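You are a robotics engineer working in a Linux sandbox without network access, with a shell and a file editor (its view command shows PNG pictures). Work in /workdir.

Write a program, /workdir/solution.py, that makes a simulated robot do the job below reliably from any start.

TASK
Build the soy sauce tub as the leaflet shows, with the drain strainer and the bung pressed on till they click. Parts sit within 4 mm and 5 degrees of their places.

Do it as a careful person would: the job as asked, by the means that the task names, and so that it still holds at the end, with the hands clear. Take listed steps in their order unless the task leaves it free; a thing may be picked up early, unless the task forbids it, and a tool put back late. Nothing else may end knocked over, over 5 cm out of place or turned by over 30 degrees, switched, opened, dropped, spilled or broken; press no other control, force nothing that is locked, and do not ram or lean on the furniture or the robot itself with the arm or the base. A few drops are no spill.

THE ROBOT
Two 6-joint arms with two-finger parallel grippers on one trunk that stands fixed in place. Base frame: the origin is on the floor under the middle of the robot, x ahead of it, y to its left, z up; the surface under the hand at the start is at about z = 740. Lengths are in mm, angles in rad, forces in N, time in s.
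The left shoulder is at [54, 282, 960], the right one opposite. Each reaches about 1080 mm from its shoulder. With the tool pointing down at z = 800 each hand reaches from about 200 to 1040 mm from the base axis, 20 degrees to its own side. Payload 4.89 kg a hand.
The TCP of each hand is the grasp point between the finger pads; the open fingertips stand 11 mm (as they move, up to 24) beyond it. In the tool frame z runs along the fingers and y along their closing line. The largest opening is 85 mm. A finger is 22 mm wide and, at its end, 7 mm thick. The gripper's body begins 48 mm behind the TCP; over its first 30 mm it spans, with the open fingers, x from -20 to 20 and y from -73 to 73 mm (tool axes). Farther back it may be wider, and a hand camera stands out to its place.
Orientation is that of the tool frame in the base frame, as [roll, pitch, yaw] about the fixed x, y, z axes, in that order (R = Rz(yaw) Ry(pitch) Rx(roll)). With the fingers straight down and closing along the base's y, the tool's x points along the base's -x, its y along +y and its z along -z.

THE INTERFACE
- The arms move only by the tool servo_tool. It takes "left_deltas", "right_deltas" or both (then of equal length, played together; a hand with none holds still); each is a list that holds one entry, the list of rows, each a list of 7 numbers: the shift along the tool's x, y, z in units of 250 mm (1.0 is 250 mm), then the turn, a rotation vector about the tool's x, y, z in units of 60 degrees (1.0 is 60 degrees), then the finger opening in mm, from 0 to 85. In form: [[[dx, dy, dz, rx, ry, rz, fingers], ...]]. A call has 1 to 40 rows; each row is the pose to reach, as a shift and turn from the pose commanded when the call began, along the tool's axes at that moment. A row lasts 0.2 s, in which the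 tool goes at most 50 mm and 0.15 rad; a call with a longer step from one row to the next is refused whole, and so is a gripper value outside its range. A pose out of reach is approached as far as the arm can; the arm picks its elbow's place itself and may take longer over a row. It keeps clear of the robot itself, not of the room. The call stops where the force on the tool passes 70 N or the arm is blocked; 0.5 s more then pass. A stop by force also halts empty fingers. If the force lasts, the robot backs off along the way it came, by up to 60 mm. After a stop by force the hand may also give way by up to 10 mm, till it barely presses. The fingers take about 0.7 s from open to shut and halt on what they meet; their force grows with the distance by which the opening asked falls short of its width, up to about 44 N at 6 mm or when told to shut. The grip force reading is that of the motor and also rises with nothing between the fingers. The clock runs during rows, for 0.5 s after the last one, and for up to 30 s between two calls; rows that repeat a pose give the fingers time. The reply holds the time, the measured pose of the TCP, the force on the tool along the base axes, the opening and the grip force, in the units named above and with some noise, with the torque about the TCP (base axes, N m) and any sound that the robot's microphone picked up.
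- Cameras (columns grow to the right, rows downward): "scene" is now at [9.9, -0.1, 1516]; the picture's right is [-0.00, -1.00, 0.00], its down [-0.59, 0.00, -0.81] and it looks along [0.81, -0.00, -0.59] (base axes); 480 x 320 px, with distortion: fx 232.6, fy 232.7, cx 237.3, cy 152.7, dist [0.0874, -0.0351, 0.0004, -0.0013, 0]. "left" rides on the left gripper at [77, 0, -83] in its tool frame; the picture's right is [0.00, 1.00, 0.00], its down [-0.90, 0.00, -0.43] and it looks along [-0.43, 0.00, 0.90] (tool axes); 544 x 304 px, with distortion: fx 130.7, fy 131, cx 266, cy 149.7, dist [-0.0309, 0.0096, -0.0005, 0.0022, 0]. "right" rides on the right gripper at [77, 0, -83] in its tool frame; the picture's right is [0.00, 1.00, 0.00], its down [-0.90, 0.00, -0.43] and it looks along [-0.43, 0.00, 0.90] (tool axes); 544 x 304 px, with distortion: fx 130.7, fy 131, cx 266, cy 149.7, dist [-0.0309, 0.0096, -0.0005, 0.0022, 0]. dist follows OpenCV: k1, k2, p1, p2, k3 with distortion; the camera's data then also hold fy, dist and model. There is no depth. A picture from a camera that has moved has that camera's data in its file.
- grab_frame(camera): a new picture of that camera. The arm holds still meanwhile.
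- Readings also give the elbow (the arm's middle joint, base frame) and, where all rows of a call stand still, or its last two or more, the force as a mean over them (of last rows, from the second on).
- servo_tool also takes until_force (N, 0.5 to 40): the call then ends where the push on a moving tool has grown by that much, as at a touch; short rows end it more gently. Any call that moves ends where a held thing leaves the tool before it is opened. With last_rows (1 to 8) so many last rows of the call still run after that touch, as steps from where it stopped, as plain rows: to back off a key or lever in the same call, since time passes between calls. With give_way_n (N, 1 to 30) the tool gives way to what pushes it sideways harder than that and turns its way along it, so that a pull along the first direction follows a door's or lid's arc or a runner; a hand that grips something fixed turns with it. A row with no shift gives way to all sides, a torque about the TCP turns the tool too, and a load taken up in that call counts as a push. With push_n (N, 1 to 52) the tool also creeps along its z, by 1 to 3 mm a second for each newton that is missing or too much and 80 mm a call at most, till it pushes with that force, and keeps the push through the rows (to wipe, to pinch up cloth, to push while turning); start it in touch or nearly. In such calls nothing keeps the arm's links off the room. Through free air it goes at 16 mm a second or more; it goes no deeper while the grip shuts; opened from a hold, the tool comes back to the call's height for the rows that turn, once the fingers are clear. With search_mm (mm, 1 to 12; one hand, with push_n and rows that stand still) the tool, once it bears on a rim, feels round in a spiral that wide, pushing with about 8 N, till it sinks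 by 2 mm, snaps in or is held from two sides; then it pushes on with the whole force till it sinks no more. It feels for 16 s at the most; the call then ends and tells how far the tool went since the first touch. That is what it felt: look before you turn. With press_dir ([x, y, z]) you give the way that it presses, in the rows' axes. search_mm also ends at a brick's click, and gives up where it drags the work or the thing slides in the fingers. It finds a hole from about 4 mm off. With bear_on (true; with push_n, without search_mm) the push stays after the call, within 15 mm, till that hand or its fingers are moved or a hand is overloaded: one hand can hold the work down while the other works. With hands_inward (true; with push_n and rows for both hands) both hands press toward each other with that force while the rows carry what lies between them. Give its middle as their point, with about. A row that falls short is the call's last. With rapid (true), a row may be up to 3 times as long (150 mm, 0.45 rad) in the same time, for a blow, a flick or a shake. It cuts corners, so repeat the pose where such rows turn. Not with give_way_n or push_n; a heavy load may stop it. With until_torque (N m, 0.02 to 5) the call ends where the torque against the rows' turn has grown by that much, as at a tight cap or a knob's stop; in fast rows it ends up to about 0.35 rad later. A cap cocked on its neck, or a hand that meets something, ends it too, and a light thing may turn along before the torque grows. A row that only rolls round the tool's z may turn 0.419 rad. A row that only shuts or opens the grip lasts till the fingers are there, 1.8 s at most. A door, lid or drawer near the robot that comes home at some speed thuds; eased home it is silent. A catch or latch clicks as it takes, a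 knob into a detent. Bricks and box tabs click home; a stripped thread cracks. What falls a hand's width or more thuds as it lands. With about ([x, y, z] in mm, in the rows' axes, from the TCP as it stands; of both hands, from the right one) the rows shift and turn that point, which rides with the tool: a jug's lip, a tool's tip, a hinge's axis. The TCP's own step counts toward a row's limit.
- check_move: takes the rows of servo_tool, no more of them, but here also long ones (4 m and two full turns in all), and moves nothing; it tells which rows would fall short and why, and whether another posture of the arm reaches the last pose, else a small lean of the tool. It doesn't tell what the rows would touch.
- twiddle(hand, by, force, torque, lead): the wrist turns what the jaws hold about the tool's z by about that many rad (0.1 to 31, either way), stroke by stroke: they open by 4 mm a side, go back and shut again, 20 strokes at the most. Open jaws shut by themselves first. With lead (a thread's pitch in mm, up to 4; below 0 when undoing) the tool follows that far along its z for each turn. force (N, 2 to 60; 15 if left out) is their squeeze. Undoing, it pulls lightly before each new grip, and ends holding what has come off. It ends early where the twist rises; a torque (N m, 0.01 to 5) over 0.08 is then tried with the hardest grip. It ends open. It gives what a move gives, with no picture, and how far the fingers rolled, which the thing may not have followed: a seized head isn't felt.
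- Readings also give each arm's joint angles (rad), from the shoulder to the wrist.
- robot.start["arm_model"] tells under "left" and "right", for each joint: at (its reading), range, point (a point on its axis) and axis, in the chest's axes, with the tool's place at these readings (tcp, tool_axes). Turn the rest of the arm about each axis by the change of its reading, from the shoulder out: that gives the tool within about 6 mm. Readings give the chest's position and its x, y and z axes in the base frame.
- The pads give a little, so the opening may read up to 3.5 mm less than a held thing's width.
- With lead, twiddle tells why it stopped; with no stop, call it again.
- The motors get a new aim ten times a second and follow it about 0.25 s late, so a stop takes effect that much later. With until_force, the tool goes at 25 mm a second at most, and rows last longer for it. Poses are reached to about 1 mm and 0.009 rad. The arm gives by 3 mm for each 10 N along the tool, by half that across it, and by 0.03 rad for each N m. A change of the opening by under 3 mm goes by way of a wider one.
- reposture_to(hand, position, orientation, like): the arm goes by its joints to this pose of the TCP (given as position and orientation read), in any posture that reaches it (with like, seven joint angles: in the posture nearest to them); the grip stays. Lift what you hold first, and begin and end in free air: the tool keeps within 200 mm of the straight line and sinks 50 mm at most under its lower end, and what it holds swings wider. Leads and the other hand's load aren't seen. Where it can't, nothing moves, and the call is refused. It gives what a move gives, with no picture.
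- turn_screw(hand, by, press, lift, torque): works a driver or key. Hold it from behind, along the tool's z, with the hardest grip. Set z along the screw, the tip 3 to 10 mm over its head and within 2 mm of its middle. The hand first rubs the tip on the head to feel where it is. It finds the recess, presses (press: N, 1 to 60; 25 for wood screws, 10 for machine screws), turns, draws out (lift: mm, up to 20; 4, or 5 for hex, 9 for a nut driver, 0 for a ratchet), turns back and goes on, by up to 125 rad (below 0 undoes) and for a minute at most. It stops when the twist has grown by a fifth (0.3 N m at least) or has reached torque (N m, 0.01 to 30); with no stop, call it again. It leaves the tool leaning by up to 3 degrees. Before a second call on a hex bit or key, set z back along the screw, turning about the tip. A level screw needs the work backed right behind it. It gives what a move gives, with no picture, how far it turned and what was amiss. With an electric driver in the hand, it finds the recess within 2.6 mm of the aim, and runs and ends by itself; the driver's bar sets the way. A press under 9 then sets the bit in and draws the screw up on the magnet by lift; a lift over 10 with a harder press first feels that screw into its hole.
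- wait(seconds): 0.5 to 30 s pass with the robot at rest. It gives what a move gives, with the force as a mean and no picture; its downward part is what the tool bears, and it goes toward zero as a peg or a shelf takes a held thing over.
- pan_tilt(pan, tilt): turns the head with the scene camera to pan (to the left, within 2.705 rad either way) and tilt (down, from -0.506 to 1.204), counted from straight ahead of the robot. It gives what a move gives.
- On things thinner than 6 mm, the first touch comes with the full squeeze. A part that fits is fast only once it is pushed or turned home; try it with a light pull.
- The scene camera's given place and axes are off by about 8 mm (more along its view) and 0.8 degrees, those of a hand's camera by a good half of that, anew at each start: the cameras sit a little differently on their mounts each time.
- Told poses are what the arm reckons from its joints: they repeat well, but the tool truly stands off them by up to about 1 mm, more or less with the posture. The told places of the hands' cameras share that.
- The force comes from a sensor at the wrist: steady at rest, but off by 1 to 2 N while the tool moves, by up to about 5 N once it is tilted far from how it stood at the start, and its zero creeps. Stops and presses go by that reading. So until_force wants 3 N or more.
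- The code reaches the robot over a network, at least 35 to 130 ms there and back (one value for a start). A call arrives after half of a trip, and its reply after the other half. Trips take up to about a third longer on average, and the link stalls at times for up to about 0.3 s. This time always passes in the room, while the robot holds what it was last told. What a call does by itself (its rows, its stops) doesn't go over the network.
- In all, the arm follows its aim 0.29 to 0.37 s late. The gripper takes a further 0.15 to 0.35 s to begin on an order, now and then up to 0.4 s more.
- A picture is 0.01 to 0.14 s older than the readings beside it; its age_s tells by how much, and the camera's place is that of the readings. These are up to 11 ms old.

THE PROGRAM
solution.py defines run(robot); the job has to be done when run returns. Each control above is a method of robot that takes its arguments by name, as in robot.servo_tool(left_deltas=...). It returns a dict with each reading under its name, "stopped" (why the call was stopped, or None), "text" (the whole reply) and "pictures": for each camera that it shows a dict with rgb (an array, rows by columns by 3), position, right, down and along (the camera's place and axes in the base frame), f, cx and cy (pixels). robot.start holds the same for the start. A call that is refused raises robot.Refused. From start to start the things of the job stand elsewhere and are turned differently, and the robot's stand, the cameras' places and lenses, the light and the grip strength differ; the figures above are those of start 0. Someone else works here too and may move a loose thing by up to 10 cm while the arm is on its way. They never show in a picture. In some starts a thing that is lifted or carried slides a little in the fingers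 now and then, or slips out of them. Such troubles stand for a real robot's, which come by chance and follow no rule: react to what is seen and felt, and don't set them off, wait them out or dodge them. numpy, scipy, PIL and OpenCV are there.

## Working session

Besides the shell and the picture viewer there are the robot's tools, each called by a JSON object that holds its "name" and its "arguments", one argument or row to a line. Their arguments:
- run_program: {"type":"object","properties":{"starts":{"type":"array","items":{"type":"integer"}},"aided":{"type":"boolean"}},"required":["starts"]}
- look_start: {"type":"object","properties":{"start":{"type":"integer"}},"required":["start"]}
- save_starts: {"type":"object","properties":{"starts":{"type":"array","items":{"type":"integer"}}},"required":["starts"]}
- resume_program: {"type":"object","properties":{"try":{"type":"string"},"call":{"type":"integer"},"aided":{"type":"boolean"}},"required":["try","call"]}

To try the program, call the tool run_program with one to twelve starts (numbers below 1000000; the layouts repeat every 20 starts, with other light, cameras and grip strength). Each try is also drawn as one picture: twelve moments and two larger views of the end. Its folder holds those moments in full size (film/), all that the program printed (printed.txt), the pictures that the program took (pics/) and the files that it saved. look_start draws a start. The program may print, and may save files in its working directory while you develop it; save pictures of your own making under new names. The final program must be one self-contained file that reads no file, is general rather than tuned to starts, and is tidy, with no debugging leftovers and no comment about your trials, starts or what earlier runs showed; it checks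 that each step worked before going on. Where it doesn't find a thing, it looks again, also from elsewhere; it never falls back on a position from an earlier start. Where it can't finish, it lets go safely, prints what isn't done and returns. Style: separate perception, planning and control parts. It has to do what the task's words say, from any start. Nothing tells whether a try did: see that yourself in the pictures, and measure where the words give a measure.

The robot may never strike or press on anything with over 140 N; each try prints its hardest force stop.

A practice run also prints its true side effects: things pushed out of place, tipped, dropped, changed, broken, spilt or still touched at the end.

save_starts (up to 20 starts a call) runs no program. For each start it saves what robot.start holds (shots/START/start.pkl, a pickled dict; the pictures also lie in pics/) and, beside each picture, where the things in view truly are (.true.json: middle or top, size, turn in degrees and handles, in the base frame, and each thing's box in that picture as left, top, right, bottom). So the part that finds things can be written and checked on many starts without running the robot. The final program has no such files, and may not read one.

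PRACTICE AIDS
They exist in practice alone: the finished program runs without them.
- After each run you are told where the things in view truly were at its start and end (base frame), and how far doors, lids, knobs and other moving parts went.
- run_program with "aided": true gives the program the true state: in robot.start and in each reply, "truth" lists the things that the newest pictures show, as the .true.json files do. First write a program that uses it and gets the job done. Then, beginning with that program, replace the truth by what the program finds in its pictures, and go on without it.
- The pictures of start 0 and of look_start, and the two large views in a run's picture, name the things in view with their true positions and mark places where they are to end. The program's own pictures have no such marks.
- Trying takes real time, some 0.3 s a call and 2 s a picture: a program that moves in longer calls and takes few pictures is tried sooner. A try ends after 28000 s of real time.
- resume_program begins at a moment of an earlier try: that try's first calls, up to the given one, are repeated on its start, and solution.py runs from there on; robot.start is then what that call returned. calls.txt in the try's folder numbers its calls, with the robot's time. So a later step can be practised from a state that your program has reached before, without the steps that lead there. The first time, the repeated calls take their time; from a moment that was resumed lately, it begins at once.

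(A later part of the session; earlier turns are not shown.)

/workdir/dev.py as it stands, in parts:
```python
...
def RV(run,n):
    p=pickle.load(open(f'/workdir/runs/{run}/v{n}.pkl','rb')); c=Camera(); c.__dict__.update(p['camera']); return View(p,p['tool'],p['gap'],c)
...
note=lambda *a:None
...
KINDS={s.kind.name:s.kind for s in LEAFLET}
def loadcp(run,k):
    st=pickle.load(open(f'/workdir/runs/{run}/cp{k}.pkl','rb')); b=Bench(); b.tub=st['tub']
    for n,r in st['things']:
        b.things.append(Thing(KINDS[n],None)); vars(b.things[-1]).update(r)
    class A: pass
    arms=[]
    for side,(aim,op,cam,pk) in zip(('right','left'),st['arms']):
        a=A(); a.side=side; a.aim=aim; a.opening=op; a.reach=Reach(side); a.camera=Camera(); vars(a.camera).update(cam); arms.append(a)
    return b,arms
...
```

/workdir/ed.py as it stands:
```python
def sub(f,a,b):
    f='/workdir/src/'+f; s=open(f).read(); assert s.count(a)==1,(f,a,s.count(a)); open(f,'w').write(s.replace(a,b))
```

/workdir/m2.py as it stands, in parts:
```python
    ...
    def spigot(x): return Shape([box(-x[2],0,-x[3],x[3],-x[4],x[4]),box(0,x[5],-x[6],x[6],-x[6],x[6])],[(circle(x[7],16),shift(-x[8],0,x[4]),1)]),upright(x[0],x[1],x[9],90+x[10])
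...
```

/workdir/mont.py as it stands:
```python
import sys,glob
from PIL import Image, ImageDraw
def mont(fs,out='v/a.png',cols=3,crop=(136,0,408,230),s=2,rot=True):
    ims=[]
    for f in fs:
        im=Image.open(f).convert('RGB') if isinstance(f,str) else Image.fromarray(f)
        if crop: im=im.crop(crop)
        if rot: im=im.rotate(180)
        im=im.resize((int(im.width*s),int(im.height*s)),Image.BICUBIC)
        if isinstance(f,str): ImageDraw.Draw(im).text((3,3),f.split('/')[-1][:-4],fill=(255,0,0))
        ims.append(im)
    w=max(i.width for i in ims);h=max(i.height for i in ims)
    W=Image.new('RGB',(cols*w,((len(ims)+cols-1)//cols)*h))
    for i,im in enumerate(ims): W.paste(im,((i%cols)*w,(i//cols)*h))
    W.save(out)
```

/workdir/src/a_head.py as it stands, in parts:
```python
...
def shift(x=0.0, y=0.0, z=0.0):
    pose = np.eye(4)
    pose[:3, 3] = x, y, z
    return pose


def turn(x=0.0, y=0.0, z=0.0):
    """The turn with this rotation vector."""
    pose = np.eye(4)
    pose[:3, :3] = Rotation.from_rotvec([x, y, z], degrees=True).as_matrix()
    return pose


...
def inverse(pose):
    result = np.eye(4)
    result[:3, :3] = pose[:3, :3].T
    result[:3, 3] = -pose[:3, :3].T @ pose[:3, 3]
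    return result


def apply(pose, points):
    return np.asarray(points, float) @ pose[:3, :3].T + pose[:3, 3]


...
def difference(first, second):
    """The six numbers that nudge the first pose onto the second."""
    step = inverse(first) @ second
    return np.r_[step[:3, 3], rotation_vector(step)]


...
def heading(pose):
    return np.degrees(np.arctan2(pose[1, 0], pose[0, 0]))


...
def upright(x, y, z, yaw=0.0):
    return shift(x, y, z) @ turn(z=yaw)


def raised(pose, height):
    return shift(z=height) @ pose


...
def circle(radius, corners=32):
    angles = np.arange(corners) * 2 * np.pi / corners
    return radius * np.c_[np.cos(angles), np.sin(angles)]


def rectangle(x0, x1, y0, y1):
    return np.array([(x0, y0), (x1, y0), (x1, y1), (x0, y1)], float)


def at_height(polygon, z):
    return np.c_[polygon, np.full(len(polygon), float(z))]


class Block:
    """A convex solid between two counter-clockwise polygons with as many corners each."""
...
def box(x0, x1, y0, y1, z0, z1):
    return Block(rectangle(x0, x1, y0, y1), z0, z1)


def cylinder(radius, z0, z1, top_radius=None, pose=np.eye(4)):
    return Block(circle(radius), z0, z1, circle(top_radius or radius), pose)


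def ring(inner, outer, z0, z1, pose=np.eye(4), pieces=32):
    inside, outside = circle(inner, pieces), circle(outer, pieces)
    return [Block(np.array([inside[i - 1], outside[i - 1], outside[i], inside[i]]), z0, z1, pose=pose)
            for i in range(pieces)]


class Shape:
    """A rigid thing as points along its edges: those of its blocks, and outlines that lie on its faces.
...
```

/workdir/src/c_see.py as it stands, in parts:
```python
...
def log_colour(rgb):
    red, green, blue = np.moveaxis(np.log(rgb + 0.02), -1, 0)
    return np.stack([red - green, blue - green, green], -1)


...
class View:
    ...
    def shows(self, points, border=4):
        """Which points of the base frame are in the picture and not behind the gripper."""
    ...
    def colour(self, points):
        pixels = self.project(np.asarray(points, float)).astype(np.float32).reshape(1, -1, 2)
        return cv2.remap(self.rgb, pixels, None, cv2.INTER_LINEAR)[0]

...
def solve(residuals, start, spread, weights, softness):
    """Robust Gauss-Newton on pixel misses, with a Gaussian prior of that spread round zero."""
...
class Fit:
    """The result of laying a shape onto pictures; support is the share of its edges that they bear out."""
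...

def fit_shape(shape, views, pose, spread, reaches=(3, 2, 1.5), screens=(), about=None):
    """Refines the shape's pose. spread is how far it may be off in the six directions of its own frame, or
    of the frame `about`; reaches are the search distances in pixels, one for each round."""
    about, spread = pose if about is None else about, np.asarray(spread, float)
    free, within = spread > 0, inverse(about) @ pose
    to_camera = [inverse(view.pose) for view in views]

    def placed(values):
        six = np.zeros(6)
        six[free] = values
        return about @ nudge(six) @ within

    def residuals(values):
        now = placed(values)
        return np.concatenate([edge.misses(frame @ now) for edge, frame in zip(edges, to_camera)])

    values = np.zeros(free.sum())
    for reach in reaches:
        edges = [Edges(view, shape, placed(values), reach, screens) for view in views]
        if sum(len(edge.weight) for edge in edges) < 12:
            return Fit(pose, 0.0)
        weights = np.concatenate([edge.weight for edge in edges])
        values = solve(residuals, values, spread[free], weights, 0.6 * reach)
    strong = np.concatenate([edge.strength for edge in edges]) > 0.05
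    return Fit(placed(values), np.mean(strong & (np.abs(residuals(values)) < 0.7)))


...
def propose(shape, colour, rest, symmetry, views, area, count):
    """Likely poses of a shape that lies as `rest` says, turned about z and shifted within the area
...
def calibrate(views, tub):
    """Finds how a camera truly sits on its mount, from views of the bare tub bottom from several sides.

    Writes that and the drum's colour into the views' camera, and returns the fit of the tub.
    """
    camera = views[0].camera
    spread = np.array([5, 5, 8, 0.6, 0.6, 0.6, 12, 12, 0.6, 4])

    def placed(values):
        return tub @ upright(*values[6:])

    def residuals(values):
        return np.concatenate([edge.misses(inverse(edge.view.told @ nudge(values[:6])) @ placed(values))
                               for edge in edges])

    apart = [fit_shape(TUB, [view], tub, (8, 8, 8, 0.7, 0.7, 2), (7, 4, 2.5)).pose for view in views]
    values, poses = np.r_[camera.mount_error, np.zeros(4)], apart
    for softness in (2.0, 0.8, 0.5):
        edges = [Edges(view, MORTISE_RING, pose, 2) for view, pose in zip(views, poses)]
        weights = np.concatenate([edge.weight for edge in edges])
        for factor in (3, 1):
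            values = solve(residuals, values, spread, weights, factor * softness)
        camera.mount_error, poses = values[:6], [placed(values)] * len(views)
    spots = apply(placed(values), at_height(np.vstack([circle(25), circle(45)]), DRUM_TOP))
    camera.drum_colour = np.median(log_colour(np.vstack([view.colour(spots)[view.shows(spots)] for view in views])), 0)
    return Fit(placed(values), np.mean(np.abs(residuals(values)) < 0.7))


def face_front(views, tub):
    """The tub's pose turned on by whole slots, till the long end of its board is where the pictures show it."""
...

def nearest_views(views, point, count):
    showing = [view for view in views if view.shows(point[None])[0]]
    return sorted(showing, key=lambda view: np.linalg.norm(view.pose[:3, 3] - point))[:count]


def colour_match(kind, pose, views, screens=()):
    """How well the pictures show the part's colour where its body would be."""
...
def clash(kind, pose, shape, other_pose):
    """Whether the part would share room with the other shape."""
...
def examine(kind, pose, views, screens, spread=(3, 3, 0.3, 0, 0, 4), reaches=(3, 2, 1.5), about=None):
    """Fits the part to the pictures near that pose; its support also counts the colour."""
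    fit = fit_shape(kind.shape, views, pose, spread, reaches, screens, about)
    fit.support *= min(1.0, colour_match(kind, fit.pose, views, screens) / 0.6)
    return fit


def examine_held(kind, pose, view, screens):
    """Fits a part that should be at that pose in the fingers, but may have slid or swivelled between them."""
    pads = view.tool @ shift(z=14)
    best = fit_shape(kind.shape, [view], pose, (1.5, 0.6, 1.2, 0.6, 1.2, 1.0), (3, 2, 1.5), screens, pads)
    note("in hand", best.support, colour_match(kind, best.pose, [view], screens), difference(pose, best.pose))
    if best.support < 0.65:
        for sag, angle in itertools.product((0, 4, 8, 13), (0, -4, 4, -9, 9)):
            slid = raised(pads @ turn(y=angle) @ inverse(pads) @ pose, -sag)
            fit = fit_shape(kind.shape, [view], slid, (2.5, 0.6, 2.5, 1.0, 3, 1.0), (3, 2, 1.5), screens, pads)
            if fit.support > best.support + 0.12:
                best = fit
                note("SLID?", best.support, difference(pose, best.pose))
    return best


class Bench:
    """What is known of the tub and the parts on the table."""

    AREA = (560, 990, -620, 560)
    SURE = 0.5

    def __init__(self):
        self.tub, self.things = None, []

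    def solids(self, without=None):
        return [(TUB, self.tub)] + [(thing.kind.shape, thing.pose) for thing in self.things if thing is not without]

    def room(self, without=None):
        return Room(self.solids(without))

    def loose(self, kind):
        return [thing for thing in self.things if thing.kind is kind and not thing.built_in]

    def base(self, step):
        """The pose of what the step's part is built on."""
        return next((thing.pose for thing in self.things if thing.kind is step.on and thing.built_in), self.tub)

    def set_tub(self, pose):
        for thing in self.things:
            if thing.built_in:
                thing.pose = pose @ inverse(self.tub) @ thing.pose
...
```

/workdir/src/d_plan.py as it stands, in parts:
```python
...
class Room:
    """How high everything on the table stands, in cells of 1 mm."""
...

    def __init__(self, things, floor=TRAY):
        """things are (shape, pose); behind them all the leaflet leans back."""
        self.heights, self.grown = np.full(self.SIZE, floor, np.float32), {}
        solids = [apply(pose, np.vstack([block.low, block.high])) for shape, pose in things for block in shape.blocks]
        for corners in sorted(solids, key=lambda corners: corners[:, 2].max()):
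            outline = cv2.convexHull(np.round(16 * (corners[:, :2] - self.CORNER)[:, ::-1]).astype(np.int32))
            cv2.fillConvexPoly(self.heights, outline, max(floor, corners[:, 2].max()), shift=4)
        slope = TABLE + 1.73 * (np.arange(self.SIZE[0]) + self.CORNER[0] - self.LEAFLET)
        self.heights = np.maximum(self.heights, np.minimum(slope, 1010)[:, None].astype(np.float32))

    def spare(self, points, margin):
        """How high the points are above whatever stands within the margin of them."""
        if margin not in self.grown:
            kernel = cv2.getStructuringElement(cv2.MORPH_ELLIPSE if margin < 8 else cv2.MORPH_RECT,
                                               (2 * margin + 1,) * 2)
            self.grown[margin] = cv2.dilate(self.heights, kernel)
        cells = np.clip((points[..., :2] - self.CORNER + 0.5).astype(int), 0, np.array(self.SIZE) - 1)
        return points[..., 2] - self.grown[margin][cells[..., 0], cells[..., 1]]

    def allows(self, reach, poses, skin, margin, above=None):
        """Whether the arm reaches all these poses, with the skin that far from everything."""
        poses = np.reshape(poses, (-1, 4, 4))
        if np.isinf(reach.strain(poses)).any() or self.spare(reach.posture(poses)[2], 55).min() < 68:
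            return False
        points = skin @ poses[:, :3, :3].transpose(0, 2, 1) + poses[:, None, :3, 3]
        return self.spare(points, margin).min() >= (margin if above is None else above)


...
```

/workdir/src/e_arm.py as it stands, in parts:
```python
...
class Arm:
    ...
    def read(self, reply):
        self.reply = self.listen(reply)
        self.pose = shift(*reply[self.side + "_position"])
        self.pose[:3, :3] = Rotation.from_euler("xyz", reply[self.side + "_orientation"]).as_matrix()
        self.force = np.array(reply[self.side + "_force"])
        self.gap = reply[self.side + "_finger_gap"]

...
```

View /workdir/v/a.png

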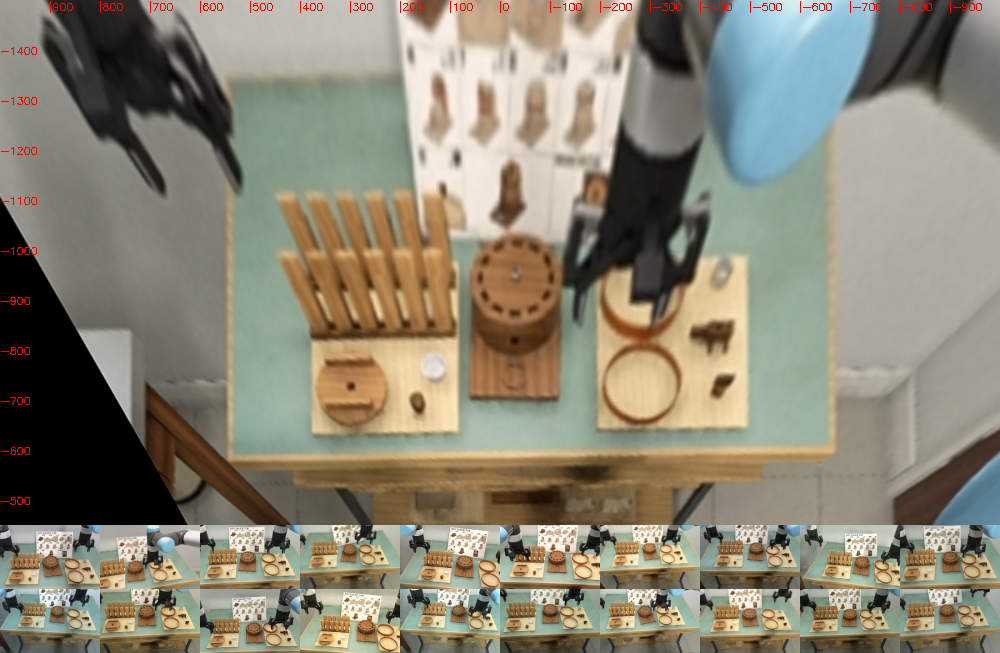

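```bash
cd /workdir; cp -r src src_018
cat > src/b_kit.py <<'E'


# ======================================================================================================
# The hand and the kit
# ======================================================================================================

CAMERA = np.array([77.0, 0.0, -83.0, 1.0])


def finger_length(gap):
    """How far the fingertips stand beyond the TCP at this opening."""
    return np.interp(gap, [0, 10, 20, 30, 40, 50, 60, 70, 85], [24, 24, 23.5, 22.6, 21.4, 19.9, 17.9, 15.5, 11])


def gripper_blocks(gap, spare=0.0):
    """The gripper in the tool's frame, with its fingers oversize by `spare`."""
    half, tip = gap / 2, finger_length(gap)
    blocks = [box(-21, 21, -64 - gap / 8, 64 + gap / 8, -140, -46)]
    for pose in (turn(), turn(z=180)):
        pad = rectangle(-11 - spare, 11 + spare, half - spare / 3, half + 8 + 2 * spare)
        blocks.append(Block(pad, -48, tip + spare, pose=pose))
        blocks.append(Block(rectangle(-21, 21, max(half - 25, 0), half + 45), -48, tip - 36,
                            rectangle(-15, 15, half + 1, half + 22), pose))
    return blocks


@functools.cache
def hand_skin(gap, coarseness=1):
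    """Points on the gripper, its camera and the wrist, in the tool's frame."""
    body, *fingers = gripper_blocks(gap)
    bulk = [body, box(38, 105, -18, 18, -115, -73), Block(circle(42, 12), -250, -74)]
    return np.vstack([block.skin(spacing * coarseness)
                      for blocks, spacing in ((fingers[::2], 3.5), (fingers[1::2], 7), (bulk, 11)) for block in blocks])


class Grip:
    """Ways to hold a part across one width: the tool's poses in the part's frame, and how ill each holds."""

    def __init__(self, width, tools, costs, room):
        self.width, self.tools, self.costs = width, np.array(tools), np.array(costs, float)
        self.opening, self.release = round(width + room), round(width + 7)


def from_above(width, low, middle=(0, 0), headings=range(0, 360, 15), room=14, max_lean=50):
    """Grips on an upright part: the fingers close round `middle` along one of the headings, and their tips go
    no lower than `low`. The hand may lean about the closing line."""
    tools, costs = [], []
    for lean, heading_ in itertools.product(range(-max_lean, max_lean + 1, 5), headings):
        back = finger_length(width) - (9 - 11 * abs(np.sin(np.radians(lean)))) / np.cos(np.radians(lean))
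        tools.append(upright(*middle, low + 9, heading_ - 90) @ turn(y=180 + lean) @ shift(z=-back))
        costs.append(abs(lean) / 2 + max(65 - np.linalg.norm((tools[-1] @ CAMERA)[:2] - middle), 0) / 3)
    return Grip(width, tools, costs, room)


def from_all_round(skin, width, line, headings=(0,)):
    """Grips from every side on a part with that skin: the fingers close along the y axis of the pose `line`,
    which may be turned by the headings about the part's z. The more of the pads bears, the better they hold."""
    tools, costs, tip = [], [], finger_length(width)
    for flip, angle, depth in itertools.product((0, 180), range(0, 360, 10), (9, 6, 3, 0, -3, -6, -9)):
        tool = line @ turn(z=flip) @ turn(y=angle) @ shift(z=depth - tip)
        x, y, z = apply(inverse(tool), skin).T
        between = y[(np.abs(x) < 11) & (z < tip) & (z > tip - 30) & (np.abs(y) < width / 2 + 12)]
        bearing = min(np.sum(between > width / 2 - 2), np.sum(between < 2 - width / 2))
        if bearing >= 5 and np.abs(between).max() < width / 2 + 1.5:
            tools += [turn(z=heading_) @ tool for heading_ in headings]
            costs += [20 + 150 / np.sqrt(bearing)] * len(headings)
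    return Grip(width, tools, costs, 16)


class Kind:
    """A sort of thing. The origin of a part is on the face that it rests on when built in.

    symmetry is the least turn about z that leaves it the same, 0 for a round part; height is that of its
    origin above the tray, as it is laid out. grips are those for the upright part. For a fallen one, lines
    are the arguments of further grips, and rests the turns in which it may be laid down to be gripped anew.
    """

    def __init__(self, name, shape, colour, symmetry, height=0.0, grips=(), lines=(), rests=(turn(),)):
        self.name, self.shape, self.colour, self.symmetry = name, shape, colour, symmetry
        self.laid_out, self.grips, self.lines = shift(z=height), list(grips), lines
        self.skin = np.vstack([block.skin(5) for block in shape.blocks])
        self.middle = (self.skin.min(0) + self.skin.max(0)) / 2
        self.core = np.vstack([0.5 * (corners + corners.mean(0)) for block in shape.blocks[:shape.shown]
                               for corners in [np.vstack([block.low, block.high])]])
        self.rests = [rest @ shift(*-self.middle) for rest in rests]
        self.rests = [raised(rest, -apply(rest, self.skin)[:, 2].min()) for rest in self.rests]

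    @functools.cached_property
    def all_grips(self):
        skin = np.vstack([block.skin(2) for block in self.shape.blocks])
        return self.grips + [from_all_round(skin, *line) for line in self.lines]


class Thing:
    """One thing: where it was last seen, and the thing that it is seated in, if any."""

    def __init__(self, kind, pose, on=None):
        self.kind, self.pose, self.on = kind, pose, on

    @property
    def middle(self):
        return apply(self.pose, self.kind.middle)


TABLE, TRAY = 740.0, 750.0
BOARD_TOP, DRUM_TOP, STAVE_STEP, STAVE_TOP = 14.0, 72.0, 82.0, 110.0
SLOT_RADIUS, DISH_PLACE, DRUM_RADIUS, SPIGOT_HEIGHT = 64.0, -124.7, 83.0, 44.0
GROOVES, GROOVE_TOP, RACK_PLACES = (30.0, 125.0), 24.0, range(-120, 121, 48)
ALL_ROUND, HALF_ROUND = range(0, 360, 15), range(0, 180, 15)
ALONG_X, ALONG_Z = turn(z=90), turn(x=90)

# Colours as the mean and the spread of log(red / green), log(blue / green) and log(green), less the drum's.
PINE = (-0.24, 0.12, 0.6), (0.08, 0.12, 0.3)
PALE_WOOD = (-0.03, -0.08, 0.1), (0.1, 0.18, 0.55)
DARK_WOOD = (-0.02, 0.14, -0.35), (0.13, 0.17, 0.42)
STEEL = (-0.31, 0.35, 0.25), (0.1, 0.12, 0.35)
CHINA = (-0.34, 0.39, 0.8), (0.08, 0.09, 0.3)
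COPPER = (0.22, -0.4, -0.1), (0.22, 0.35, 0.55)


def slot_pose(angle):
    """Where a stave stands in the tub; angle 0 is opposite the spigot."""
    return turn(z=angle) @ shift(SLOT_RADIUS, 0, DRUM_TOP)


def stave_section(radius):
    """A stave's cross-section where its outer face has this radius in the tub."""
    angles = np.linspace(-1, 1, 5) * (np.radians(15) - 0.4 / radius)
    return np.vstack([(-5.7, -15.2), radius * np.c_[np.cos(angles), np.sin(angles)] - (SLOT_RADIUS, 0), (-5.7, 15.2)])


def hoop(name, radius, height, low):
    """A hoop is held by its wall."""
    grips = [from_above(3, low, radius * point, (angle, angle + 180), 10, 20)
             for angle, point in zip(ALL_ROUND, circle(1, len(ALL_ROUND)))]
    return Kind(name, Shape(ring(radius - 1.5, radius + 1.5, 0, height), spacing=4), COPPER, 0, 0, grips,
                [(3, shift(0, radius, height / 2), ALL_ROUND)])


MORTISES = [(rectangle(-5.5, 5.5, -10.5, 10.5), slot_pose(angle), 1) for angle in range(0, 360, 30)]
SPIGOT_HOLE = (rectangle(-7, 7, -7, 7), shift(-DRUM_RADIUS, 0, SPIGOT_HEIGHT) @ turn(y=-90), 1)
MORTISE_RING = Shape(outlines=MORTISES, spacing=2.5)
TUB_FRONT = Shape([box(-161, -60, -89, 89, 0, BOARD_TOP)], [SPIGOT_HOLE],
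                  [box(-100, 89, -89.5, 89.5, 0, BOARD_TOP + 0.5), cylinder(DRUM_RADIUS, BOARD_TOP, DRUM_TOP)], spacing=3)

TUB = Kind("tub bottom", Shape([box(-161, 89, -89, 89, 0, BOARD_TOP), cylinder(DRUM_RADIUS, BOARD_TOP, DRUM_TOP),
                                cylinder(8, DRUM_TOP, 81)] + ring(22.6, 25.4, BOARD_TOP, 20, shift(DISH_PLACE), 16),
                               MORTISES + [SPIGOT_HOLE], spacing=3), PALE_WOOD, 360)
STAVE_TRAY = Kind("stave tray", Shape([box(-165, 165, -145, 145, 0, 10)]
                                      + [box(x + side - 4, x + side + 4, -145, 145, 10, GROOVE_TOP)
                                         for x in GROOVES for side in (-9.75, 9.75)], spacing=7), PINE, 360)
HOOP_TRAY = Kind("hoop tray", Shape([box(-164, 164, -144, 144, 0, 10), box(-25, 25, -73, -65, 10, 18),
                                     box(-25, 25, -103, -95, 10, 18), cylinder(12, 10, 28, pose=shift(-100, -85))],
                                    spacing=5), PINE, 360)

STAVE = Kind("stave", Shape([Block(stave_section(74), 0, STAVE_STEP), Block(stave_section(69.5), STAVE_STEP, 105.5),
                             Block(stave_section(69.5), 105.5, STAVE_TOP, stave_section(67)), box(-5, 5, -10, 10, -14, 0)]),
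             PALE_WOOD, 360, 14, [from_above(11, STAVE_STEP + 3, headings=(0, 180), room=13)],
             [(11, shift(z=97) @ ALONG_X), (34.6, shift(0, 0, 97))]
             + [line for z in (25, 65) for line in ((15.7, shift(2.15, 0, z) @ ALONG_X), (36.8, shift(3, 0, z)))],
             (turn(y=-90), turn(y=90)))
STRAINER = Kind("drain strainer", Shape([cylinder(18, 0, 22), cylinder(18, 22, 26.5, 15.7)]),
                STEEL, 0, 0, [from_above(36, 4)],
                [(36, shift(z=12), HALF_ROUND), (26.5, shift(z=13.25) @ ALONG_Z)], (turn(), turn(y=90)))
DISH = Kind("drip dish", Shape([cylinder(19, 0, 14, 24)], [(circle(21.5), shift(z=14), 0)]),
            CHINA, 0, 0, [from_above(48, 6.5)], [(48, shift(z=10), HALF_ROUND)], (turn(), turn(y=60), turn(y=180)))
SPIGOT = Kind("spigot", Shape([box(-48, 0, -11, 11, -10, 10), box(0, 30, -6.5, 6.5, -6.5, 6.5)],
                              [(circle(5.5, 16), shift(-20, 0, 10), 1)]),
              DARK_WOOD, 360, 18.2, [from_above(22, -7, (-28, 0), (90, 270))],
              [line for x in (-34, -16) for line in ((22, shift(x)), (20, shift(x) @ ALONG_Z))],
              (turn(), turn(y=-90), turn(x=90), turn(x=-90), turn(x=180)))
KEY = Kind("spigot key", Shape([box(-5, 5, -16, 16, 0, 18), cylinder(5, -16, 0)]),
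           DARK_WOOD, 180, 18, [from_above(10, 3, headings=(0, 180)), from_above(32, 3, headings=(90, 270))],
           [(32, shift(z=9)), (10, shift(z=9) @ ALONG_X)], (turn(y=90), turn(x=90)))
BROAD_HOOP = hoop("broad hoop", 76.5, 26, 9)
NARROW_HOOP = hoop("narrow hoop", 72, 16, 6)
LID = Kind("lid", Shape([cylinder(55, -7, 0), cylinder(70, 0, 8), box(36, 48, -45, 45, 8, 24),
                         box(-48, -36, -45, 45, 8, 24)], [(circle(8, 16), shift(z=8), 0)], spacing=3),
           PALE_WOOD, 180, 7, [from_above(12, 10, (x, 0), (0, 180)) for x in (-42, 42)],
           [(12, shift(42, y, 17) @ ALONG_X, (0, 180)) for y in (-28, 0, 28)])
BUNG = Kind("bung", Shape([cylinder(8, -14, 0), cylinder(14, 0, 13.5), cylinder(14, 13.5, 16.5, 11)]),
            DARK_WOOD, 0, 14, [from_above(28, 3)],
            [(28, shift(z=7), HALF_ROUND), (30.5, shift(z=1.25) @ ALONG_Z)], (turn(), turn(y=90)))
E
cat > /tmp/t.py <<'E'
import time; t=time.time()
for f in ('a_head','b_kit'): exec(open(f'/workdir/src/{f}.py').read())
print(time.time()-t, len(hand_skin(30)), len(hand_skin(30,6)))
for k in (STAVE,STRAINER,DISH,SPIGOT,KEY,BROAD_HOOP,NARROW_HOOP,LID,BUNG):
    t=time.time(); g=k.all_grips[len(k.grips):]; print(k.name,[(len(x.tools),round(x.costs.min()),round(x.costs.max())) for x in g],round(time.time()-t,1))
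E
python /tmp/t.py
```

```text
0.6386513710021973 2552 118
stave [(294, 30, 54), (458, 33, 81), (504, 31, 43), (464, 35, 87), (504, 31, 43), (464, 35, 87)] 0.3
drain strainer [(5808, 33, 77), (504, 30, 38)] 0.1
drip dish [(4320, 46, 87)] 0.1
spigot [(504, 30, 52), (504, 31, 47), (504, 30, 52), (504, 30, 47)] 0.1
spigot key [(436, 34, 81), (502, 30, 59)] 0.1
broad hoop [(2016, 31, 43)] 0.1
narrow hoop [(3072, 32, 70)] 0.1
lid [(248, 34, 77), (248, 34, 73), (248, 34, 77)] 0.5
bung [(5184, 34, 73), (432, 33, 59)] 0.1
```

```bash
cd /workdir; cat > /tmp/p.py <<'E'
import sys; sys.path.insert(0,'/workdir')
from ed import sub
sub('b_kit.py','''box(-25, 25, -103, -95, 10, 18), cylinder(12, 10, 28, pose=shift(-100, -85))],
                                    spacing=5), PINE, 360)''','''box(-25, 25, -103, -95, 10, 18)] + ring(7, 12, 10, 28, shift(-100, -85), 12),
                                    spacing=5), PINE, 360)''')
sub('c_see.py','''def fit_shape(shape, views, pose, spread, reaches=(3, 2, 1.5), screens=(), about=None):
    """Refines the shape's pose. spread is how far it may be off in the six directions of its own frame, or
    of the frame `about`; reaches are the search distances in pixels, one for each round."""''','''def fit_shape(shape, views, pose, spread, reaches=(3, 2, 1.5), screens=(), about=None):
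    """Refines the shape's pose. spread is how far it may be off in the six directions of its own frame, or
    of the frame `about`; reaches are the search distances in pixels, one for each round.

    Neighbouring edge points share their errors, so those of one picture count as 80 at most.
    """''')
sub('c_see.py','''        weights = np.concatenate([edge.weight for edge in edges])
        values = solve(residuals, values, spread[free]''','''        weights = np.concatenate([edge.weight / max(1, edge.weight.sum() / 80) for edge in edges])
        values = solve(residuals, values, spread[free]''')
sub('c_see.py','apart = [fit_shape(TUB, [view]','apart = [fit_shape(TUB.shape, [view]')
s=open('/workdir/src/c_see.py').read()
s=s[:s.index('def examine_held')]+'''def examine_held(kind, pose, view, screens):
    """Fits a part that should be at that pose in the fingers, but may have slid, swivelled or drooped there."""
    pads, hangs = view.tool @ shift(z=14), kind in (BROAD_HOOP, NARROW_HOOP)
    best = fit_shape(kind.shape, [view], pose, (1, 0.3, 0.7, 3 if hangs else 0.4, 0.6, 0.5), screens=screens, about=pads)
    note("in hand", best.support, difference(pose, best.pose))
    if hangs:
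        droop = np.sign(np.cross(pose[:3, 3] - pads[:3, 3], (0, 0, -1)) @ pads[:3, 0])
        guesses = [(0, droop * angle, swivel) for angle in (3, 6, 10, 14, 19, 25) for swivel in (0, -5, 5)]
    else:
        guesses = [(sag, 0, swivel) for sag in (0, 4, 8, 13) for swivel in (0, -4, 4, -9, 9) if best.support < 0.65]
    bar = best.support + (0.03 if hangs else 0.12)
    for sag, droop, swivel in guesses:
        slid = raised(pads @ turn(droop, swivel) @ inverse(pads) @ pose, -sag)
        fit = fit_shape(kind.shape, [view], slid, (2.5, 0.6, 2.5, 3 if hangs else 1, 3, 1), screens=screens, about=pads)
        if fit.support > bar:
            best, bar = fit, fit.support
    if guesses:
        note("SLID?", best.support, difference(pose, best.pose))
    return best


class Bench:
    """What is known of the things on the table."""

    AREA = (580, 990, -640, 520)
    SURE = 0.5

    def __init__(self):
        self.things = []

    def the(self, kind):
        return next((thing for thing in self.things if thing.kind is kind), None)

    def loose(self, kind):
        return [thing for thing in self.things if thing.kind is kind and thing.on is not self.the(TUB)]

    def solids(self, without=None):
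        return [(thing.kind.shape, thing.pose) for thing in self.things if thing is not without]

    def room(self, without=None):
        return Room(self.solids(without))

    def move(self, thing, pose):
        """Puts a thing at that pose, with all that is seated in it."""
        for other in self.things:
            if other.on is thing:
                other.pose = pose @ inverse(thing.pose) @ other.pose
        thing.pose = pose

    def check(self, fixture, view):
        """Refines the pose of the tub or a tray as this picture's arm reckons it; tells whether it is still there."""
        level = upright(*fixture.pose[:2, 3], TABLE, heading(fixture.pose))
        fit = fit_shape(fixture.kind.shape, [view], level, (2, 2, 1, 0.2, 0.2, 0.8), (3, 2, 1.5), self.solids(fixture))
        note(fixture.kind.name[:3], fit.support, difference(level, fit.pose))
        if fit.support >= self.SURE:
            self.move(fixture, fit.pose)
        return fit.support >= self.SURE

    def find_tub(self, views, area=AREA):
        """The best fit of the tub bottom, with room for the errors of a camera that isn't calibrated."""
        fits = [fit_shape(TUB.shape, nearest_views(views, pose[:3, 3], 1), pose, (20, 20, 20, 2, 2, 8), (6, 3, 1.5))
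                for _, pose in propose(TUB.shape, TUB.colour, shift(z=TABLE), 360, views, area, 3)]
        best = max(fits, key=lambda fit: fit.support)
        return Fit(face_front(nearest_views(views, best.pose[:3, 3], 1), best.pose).pose, best.support)

    def find_tray(self, kind, views, area):
        """The best fit of a tray within the area."""
        fits = [fit_shape(kind.shape, nearest_views(views, pose[:3, 3] + (0, 0, 300), 4, False), pose @ turn(z=angle),
                          (5, 5, 1, 0, 0, 2), (4, 2.5, 1.5), self.solids(self.the(kind)))
                for _, pose in propose(kind.shape, kind.colour, shift(z=TABLE), 360, views, area, 2) for angle in (0, 180)]
        note("tray", [(fit.support, fit.pose[:3, 3], heading(fit.pose)) for fit in fits])
        return max(fits, key=lambda fit: fit.support)

    def stock_rack(self, views):
        """Adds the staves that the pictures show at the evenly spaced places in the grooves."""
        tray = self.the(STAVE_TRAY)
        places = [tray.pose @ shift(x, y, GROOVE_TOP) for x in GROOVES for y in RACK_PLACES]
        staves = [Thing(STAVE, pose, tray) for pose in places
                  if not any(clash(STAVE, pose, STAVE.shape, stave.pose) for stave in self.loose(STAVE))]
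        self.things += staves
        for stave in staves:
            fit = examine(STAVE, stave.pose, nearest_views(views, stave.middle, 4), self.solids(stave), (0.5, 2, 0.5, 0, 0, 0))
            note("rack", fit.support, difference(stave.pose, fit.pose))
            if fit.support < 0.4:
                self.things.remove(stave)
            elif np.linalg.norm(difference(stave.pose, fit.pose)) > 2.5:
                stave.pose = fit.pose

    def find(self, kind, views, area=AREA):
        """The best fit of a part that stands as it is laid out, on a tray or the table, and isn't known yet."""
        solids, room, fits = self.solids(), self.room(), [Fit(None, 0.0)]
        for level in (TRAY, TABLE):
            for _, pose in propose(kind.shape, kind.colour, raised(kind.laid_out, level), kind.symmetry, views, area, 6):
                near = nearest_views(views, apply(pose, kind.middle), 6)
                if colour_match(kind, pose, near, solids) > 0.3 and not any(clash(kind, pose, *solid) for solid in solids):
                    fit = examine(kind, pose, near[:3], solids)
                    if room.bears(apply(fit.pose, kind.skin)):
                        fits.append(fit)
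        return max(fits, key=lambda fit: fit.support)
'''
open('/workdir/src/c_see.py','w').write(s)
sub('c_see.py','''def nearest_views(views, point, count):
    showing = [view for view in views if view.shows(point[None])[0]]''','''def nearest_views(views, point, count, showing_only=True):
    showing = [view for view in views if not showing_only or view.shows(point[None])[0]]''')
sub('d_plan.py','def __init__(self, things, floor=TRAY):','def __init__(self, things, floor=TABLE):')
sub('d_plan.py','''            kernel = cv2.getStructuringElement(cv2.MORPH_ELLIPSE if margin < 8 else cv2.MORPH_RECT,
                                               (2 * margin + 1,) * 2)
            self.grown[margin] = cv2.dilate(self.heights, kernel)''','''            kernel = cv2.getStructuringElement(cv2.MORPH_ELLIPSE if margin < 8 else cv2.MORPH_RECT,
                                               (2 * abs(margin) + 1,) * 2)
            self.grown[margin] = (cv2.dilate if margin >= 0 else cv2.erode)(self.heights, kernel)''')
sub('d_plan.py','''        """How high the points are above whatever stands within the margin of them."""''','''        """How high the points are above whatever stands within the margin of them; a margin below 0 shrinks it."""''')
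sub('d_plan.py','''    def allows(self''','''    def bears(self, skin):
        """Whether a part with this skin would rest on something: it neither floats nor sinks in."""
        return self.spare(skin, 3).min() < 3.5 and np.mean(self.spare(skin, -3) < -3.5) < 0.02

    def allows(self''')
E
python /tmp/p.py; sed -i 's/^def loadcp/def loadcp_old/' dev.py; cat >> dev.py <<'E'
def surveyed(run,nv=15):
    V=[RV(run,n) for n in range(nv)]
    for v in V[:7]: v.camera=V[7].camera if 0 else RV(run,[n for n in range(15,40) if pickle.load(open(f'/workdir/runs/{run}/v{n}.pkl','rb'))['side']=='right'][0]).camera
    cl=RV(run,[n for n in range(15,50) if pickle.load(open(f'/workdir/runs/{run}/v{n}.pkl','rb'))['side']=='left'][0]).camera
    for v in V[7:]: v.camera=cl
    b=Bench(); b.things.append(Thing(TUB,pickle.load(open(f'/workdir/runs/{run}/cp0.pkl','rb'))['tub'])); return b,V
E
cat > /tmp/t.py <<'E'
exec(open('/workdir/dev.py').read())
LOG=[]; note=lambda *a:LOG.append(a)
for st in (1,3,6,7,8,9,10,11):
    t=time.time(); b,V=surveyed(f'018_start{st}'); LOG.clear(); out=[]
    for k,area in ((STAVE_TRAY,(700,900,120,400)),(HOOP_TRAY,(700,900,-500,-200))):
        f=b.find_tray(k,V,area); b.things.append(Thing(k,f.pose)); out+=['%s %s %.1f'%(np.round([x[0] for x in LOG[-1][1]],2),f.pose[:3,3].round(1),heading(f.pose))]
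    b.stock_rack(V); R=np.array([np.r_[l[1],l[2][:3]] for l in LOG if l[0]=='rack'])
    print(st,*out,'\n   rack min sup %.2f'%R[:,0].min(),'mean',R[:,1:].mean(0),'max',np.abs(R[:,1:]).max(0),end=' ')
    for k in (LID,BROAD_HOOP,NARROW_HOOP,DISH,BUNG,SPIGOT,STRAINER,KEY):
        f=b.find(k,V); print(k.name[:3],'%.2f'%f.support,f.pose is not None and f.pose[:2,3].round().astype(int),end=' ')
        if f.pose is not None: b.things.append(Thing(k,f.pose))
    print('%.0fs'%(time.time()-t))
    if st==1:
        P=apply(b.the(HOOP_TRAY).pose,at_height(circle(30)+(83,62),10)); print('pine',[np.median(log_colour(v.colour(P)),0)-v.camera.drum_colour for v in V[:2]])
E
python /tmp/t.py
```

```text
1 [0.48 0.49 0.6  0.48] [788.7 234.5 739.4] -0.0 [0.8  0.68 0.66 0.56] [ 788.  -325.2  740.4] -0.1 
   rack min sup 0.73 mean [-0.18  0.51  1.91] max [0.51 1.28 2.37] lid 0.69 [700 296] bro 0.65 [ 871 -263] nar 0.71 [ 701 -263] dri 0.72 [739 136] bun 0.86 [663 165] spi 0.82 [ 788 -381] dra 0.73 [ 903 -414] spi 0.76 [ 688 -411] 16s
pine [array([-0.23,  0.18,  0.66], dtype=float32), array([-0.23,  0.17,  0.6 ], dtype=float32)]
3 [0.43 0.43 0.59 0.42] [787.4 235.5 739.6] -0.1 [0.71 0.59 0.59 0.49] [ 786.4 -325.7  739.9] -0.1 
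   rack min sup 0.65 mean [-0.08  0.03  1.66] max [0.36 0.29 2.04] lid 0.73 [699 296] bro 0.72 [ 869 -264] nar 0.74 [ 699 -263] dri 0.82 [737 135] bun 0.85 [662 165] spi 0.84 [ 786 -381] dra 0.74 [ 901 -414] spi 0.78 [ 686 -410] 15s
6 [0.45 0.42 0.62 0.42] [787.9 234.8 740.5] -0.0 [0.75 0.61 0.49 0.59] [ 787.9 -323.9  739.9] -0.6 
   rack min sup 0.61 mean [-0.25  0.26  1.65] max [0.62 1.07 2.23] lid 0.00 False bro 0.67 [ 871 -263] nar 0.66 [ 701 -261] dri 0.74 [737 136] bun 0.87 [663 164] spi 0.81 [ 787 -380] dra 0.80 [ 903 -413] spi 0.65 [ 686 -407] 15s
7 [0.47 0.54 0.59 0.5 ] [787.8 235.1 739.8] 0.1 [0.7  0.59 0.56 0.47] [ 788.  -325.6  740.6] -0.1 
   rack min sup 0.62 mean [-0.28  0.24  1.55] max [0.71 1.29 2.67] lid 0.00 False bro 0.67 [ 870 -263] nar 0.71 [ 701 -264] dri 0.81 [737 135] bun 0.85 [663 164] spi 0.82 [ 788 -381] dra 0.71 [ 903 -413] spi 0.81 [ 689 -410] 16s
8 [0.43 0.43 0.48 0.4 ] [774.8 229.  740.3] 1.7 [0.8  0.68 0.64 0.56] [ 787.5 -325.5  740.9] 0.0 
   rack min sup 0.34 mean [-0.03  0.02  0.06] max [1.35 2.54 1.  ] lid 0.00 False bro 0.68 [ 870 -264] nar 0.67 [ 700 -264] dri 0.84 [740 128] bun 0.88 [664 155] spi 0.84 [ 787 -382] dra 0.66 [ 903 -414] spi 0.85 [ 688 -411] 16s
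9 [0.41 0.41 0.58 0.4 ] [788.1 234.8 740.1] -0.1 [0.72 0.58 0.6  0.5 ] [ 788.2 -325.9  740.3] -0.3 
   rack min sup 0.59 mean [-0.28  0.09  1.63] max [0.55 1.13 1.94] lid 0.00 False bro 0.62 [ 870 -264] nar 0.63 [ 701 -264] dri 0.70 [739 136] bun 0.76 [663 165] spi 0.81 [ 788 -382] dra 0.66 [ 905 -415] spi 0.67 [ 687 -411] 15s
10 [0.56 0.54 0.64 0.48] [788.  235.6 739.1] -0.1 [0.75 0.63 0.59 0.51] [ 786.7 -325.1  740.4] -0.2 
   rack min sup 0.68 mean [-0.23  0.17  1.94] max [0.67 0.67 2.24] lid 0.71 [700 296] bro 0.63 [ 869 -263] nar 0.72 [ 700 -263] dri 0.82 [738 135] bun 0.89 [663 166] spi 0.89 [ 787 -381] dra 0.72 [ 901 -414] spi 0.85 [ 687 -410] 16s
11 [0.4  0.39 0.52 0.38] [786.9 235.  739.9] -0.0 [0.78 0.66 0.61 0.53] [ 786.6 -325.4  740.7] 0.0 
   rack min sup 0.73 mean [0.09 0.11 2.25] max [0.45 0.9  2.69] lid 0.00 False bro 0.65 [ 869 -263] nar 0.68 [ 699 -263] dri 0.74 [737 136] bun 0.76 [661 165] spi 0.79 [ 786 -381] dra 0.69 [ 902 -414] spi 0.72 [ 686 -411] 16s
```

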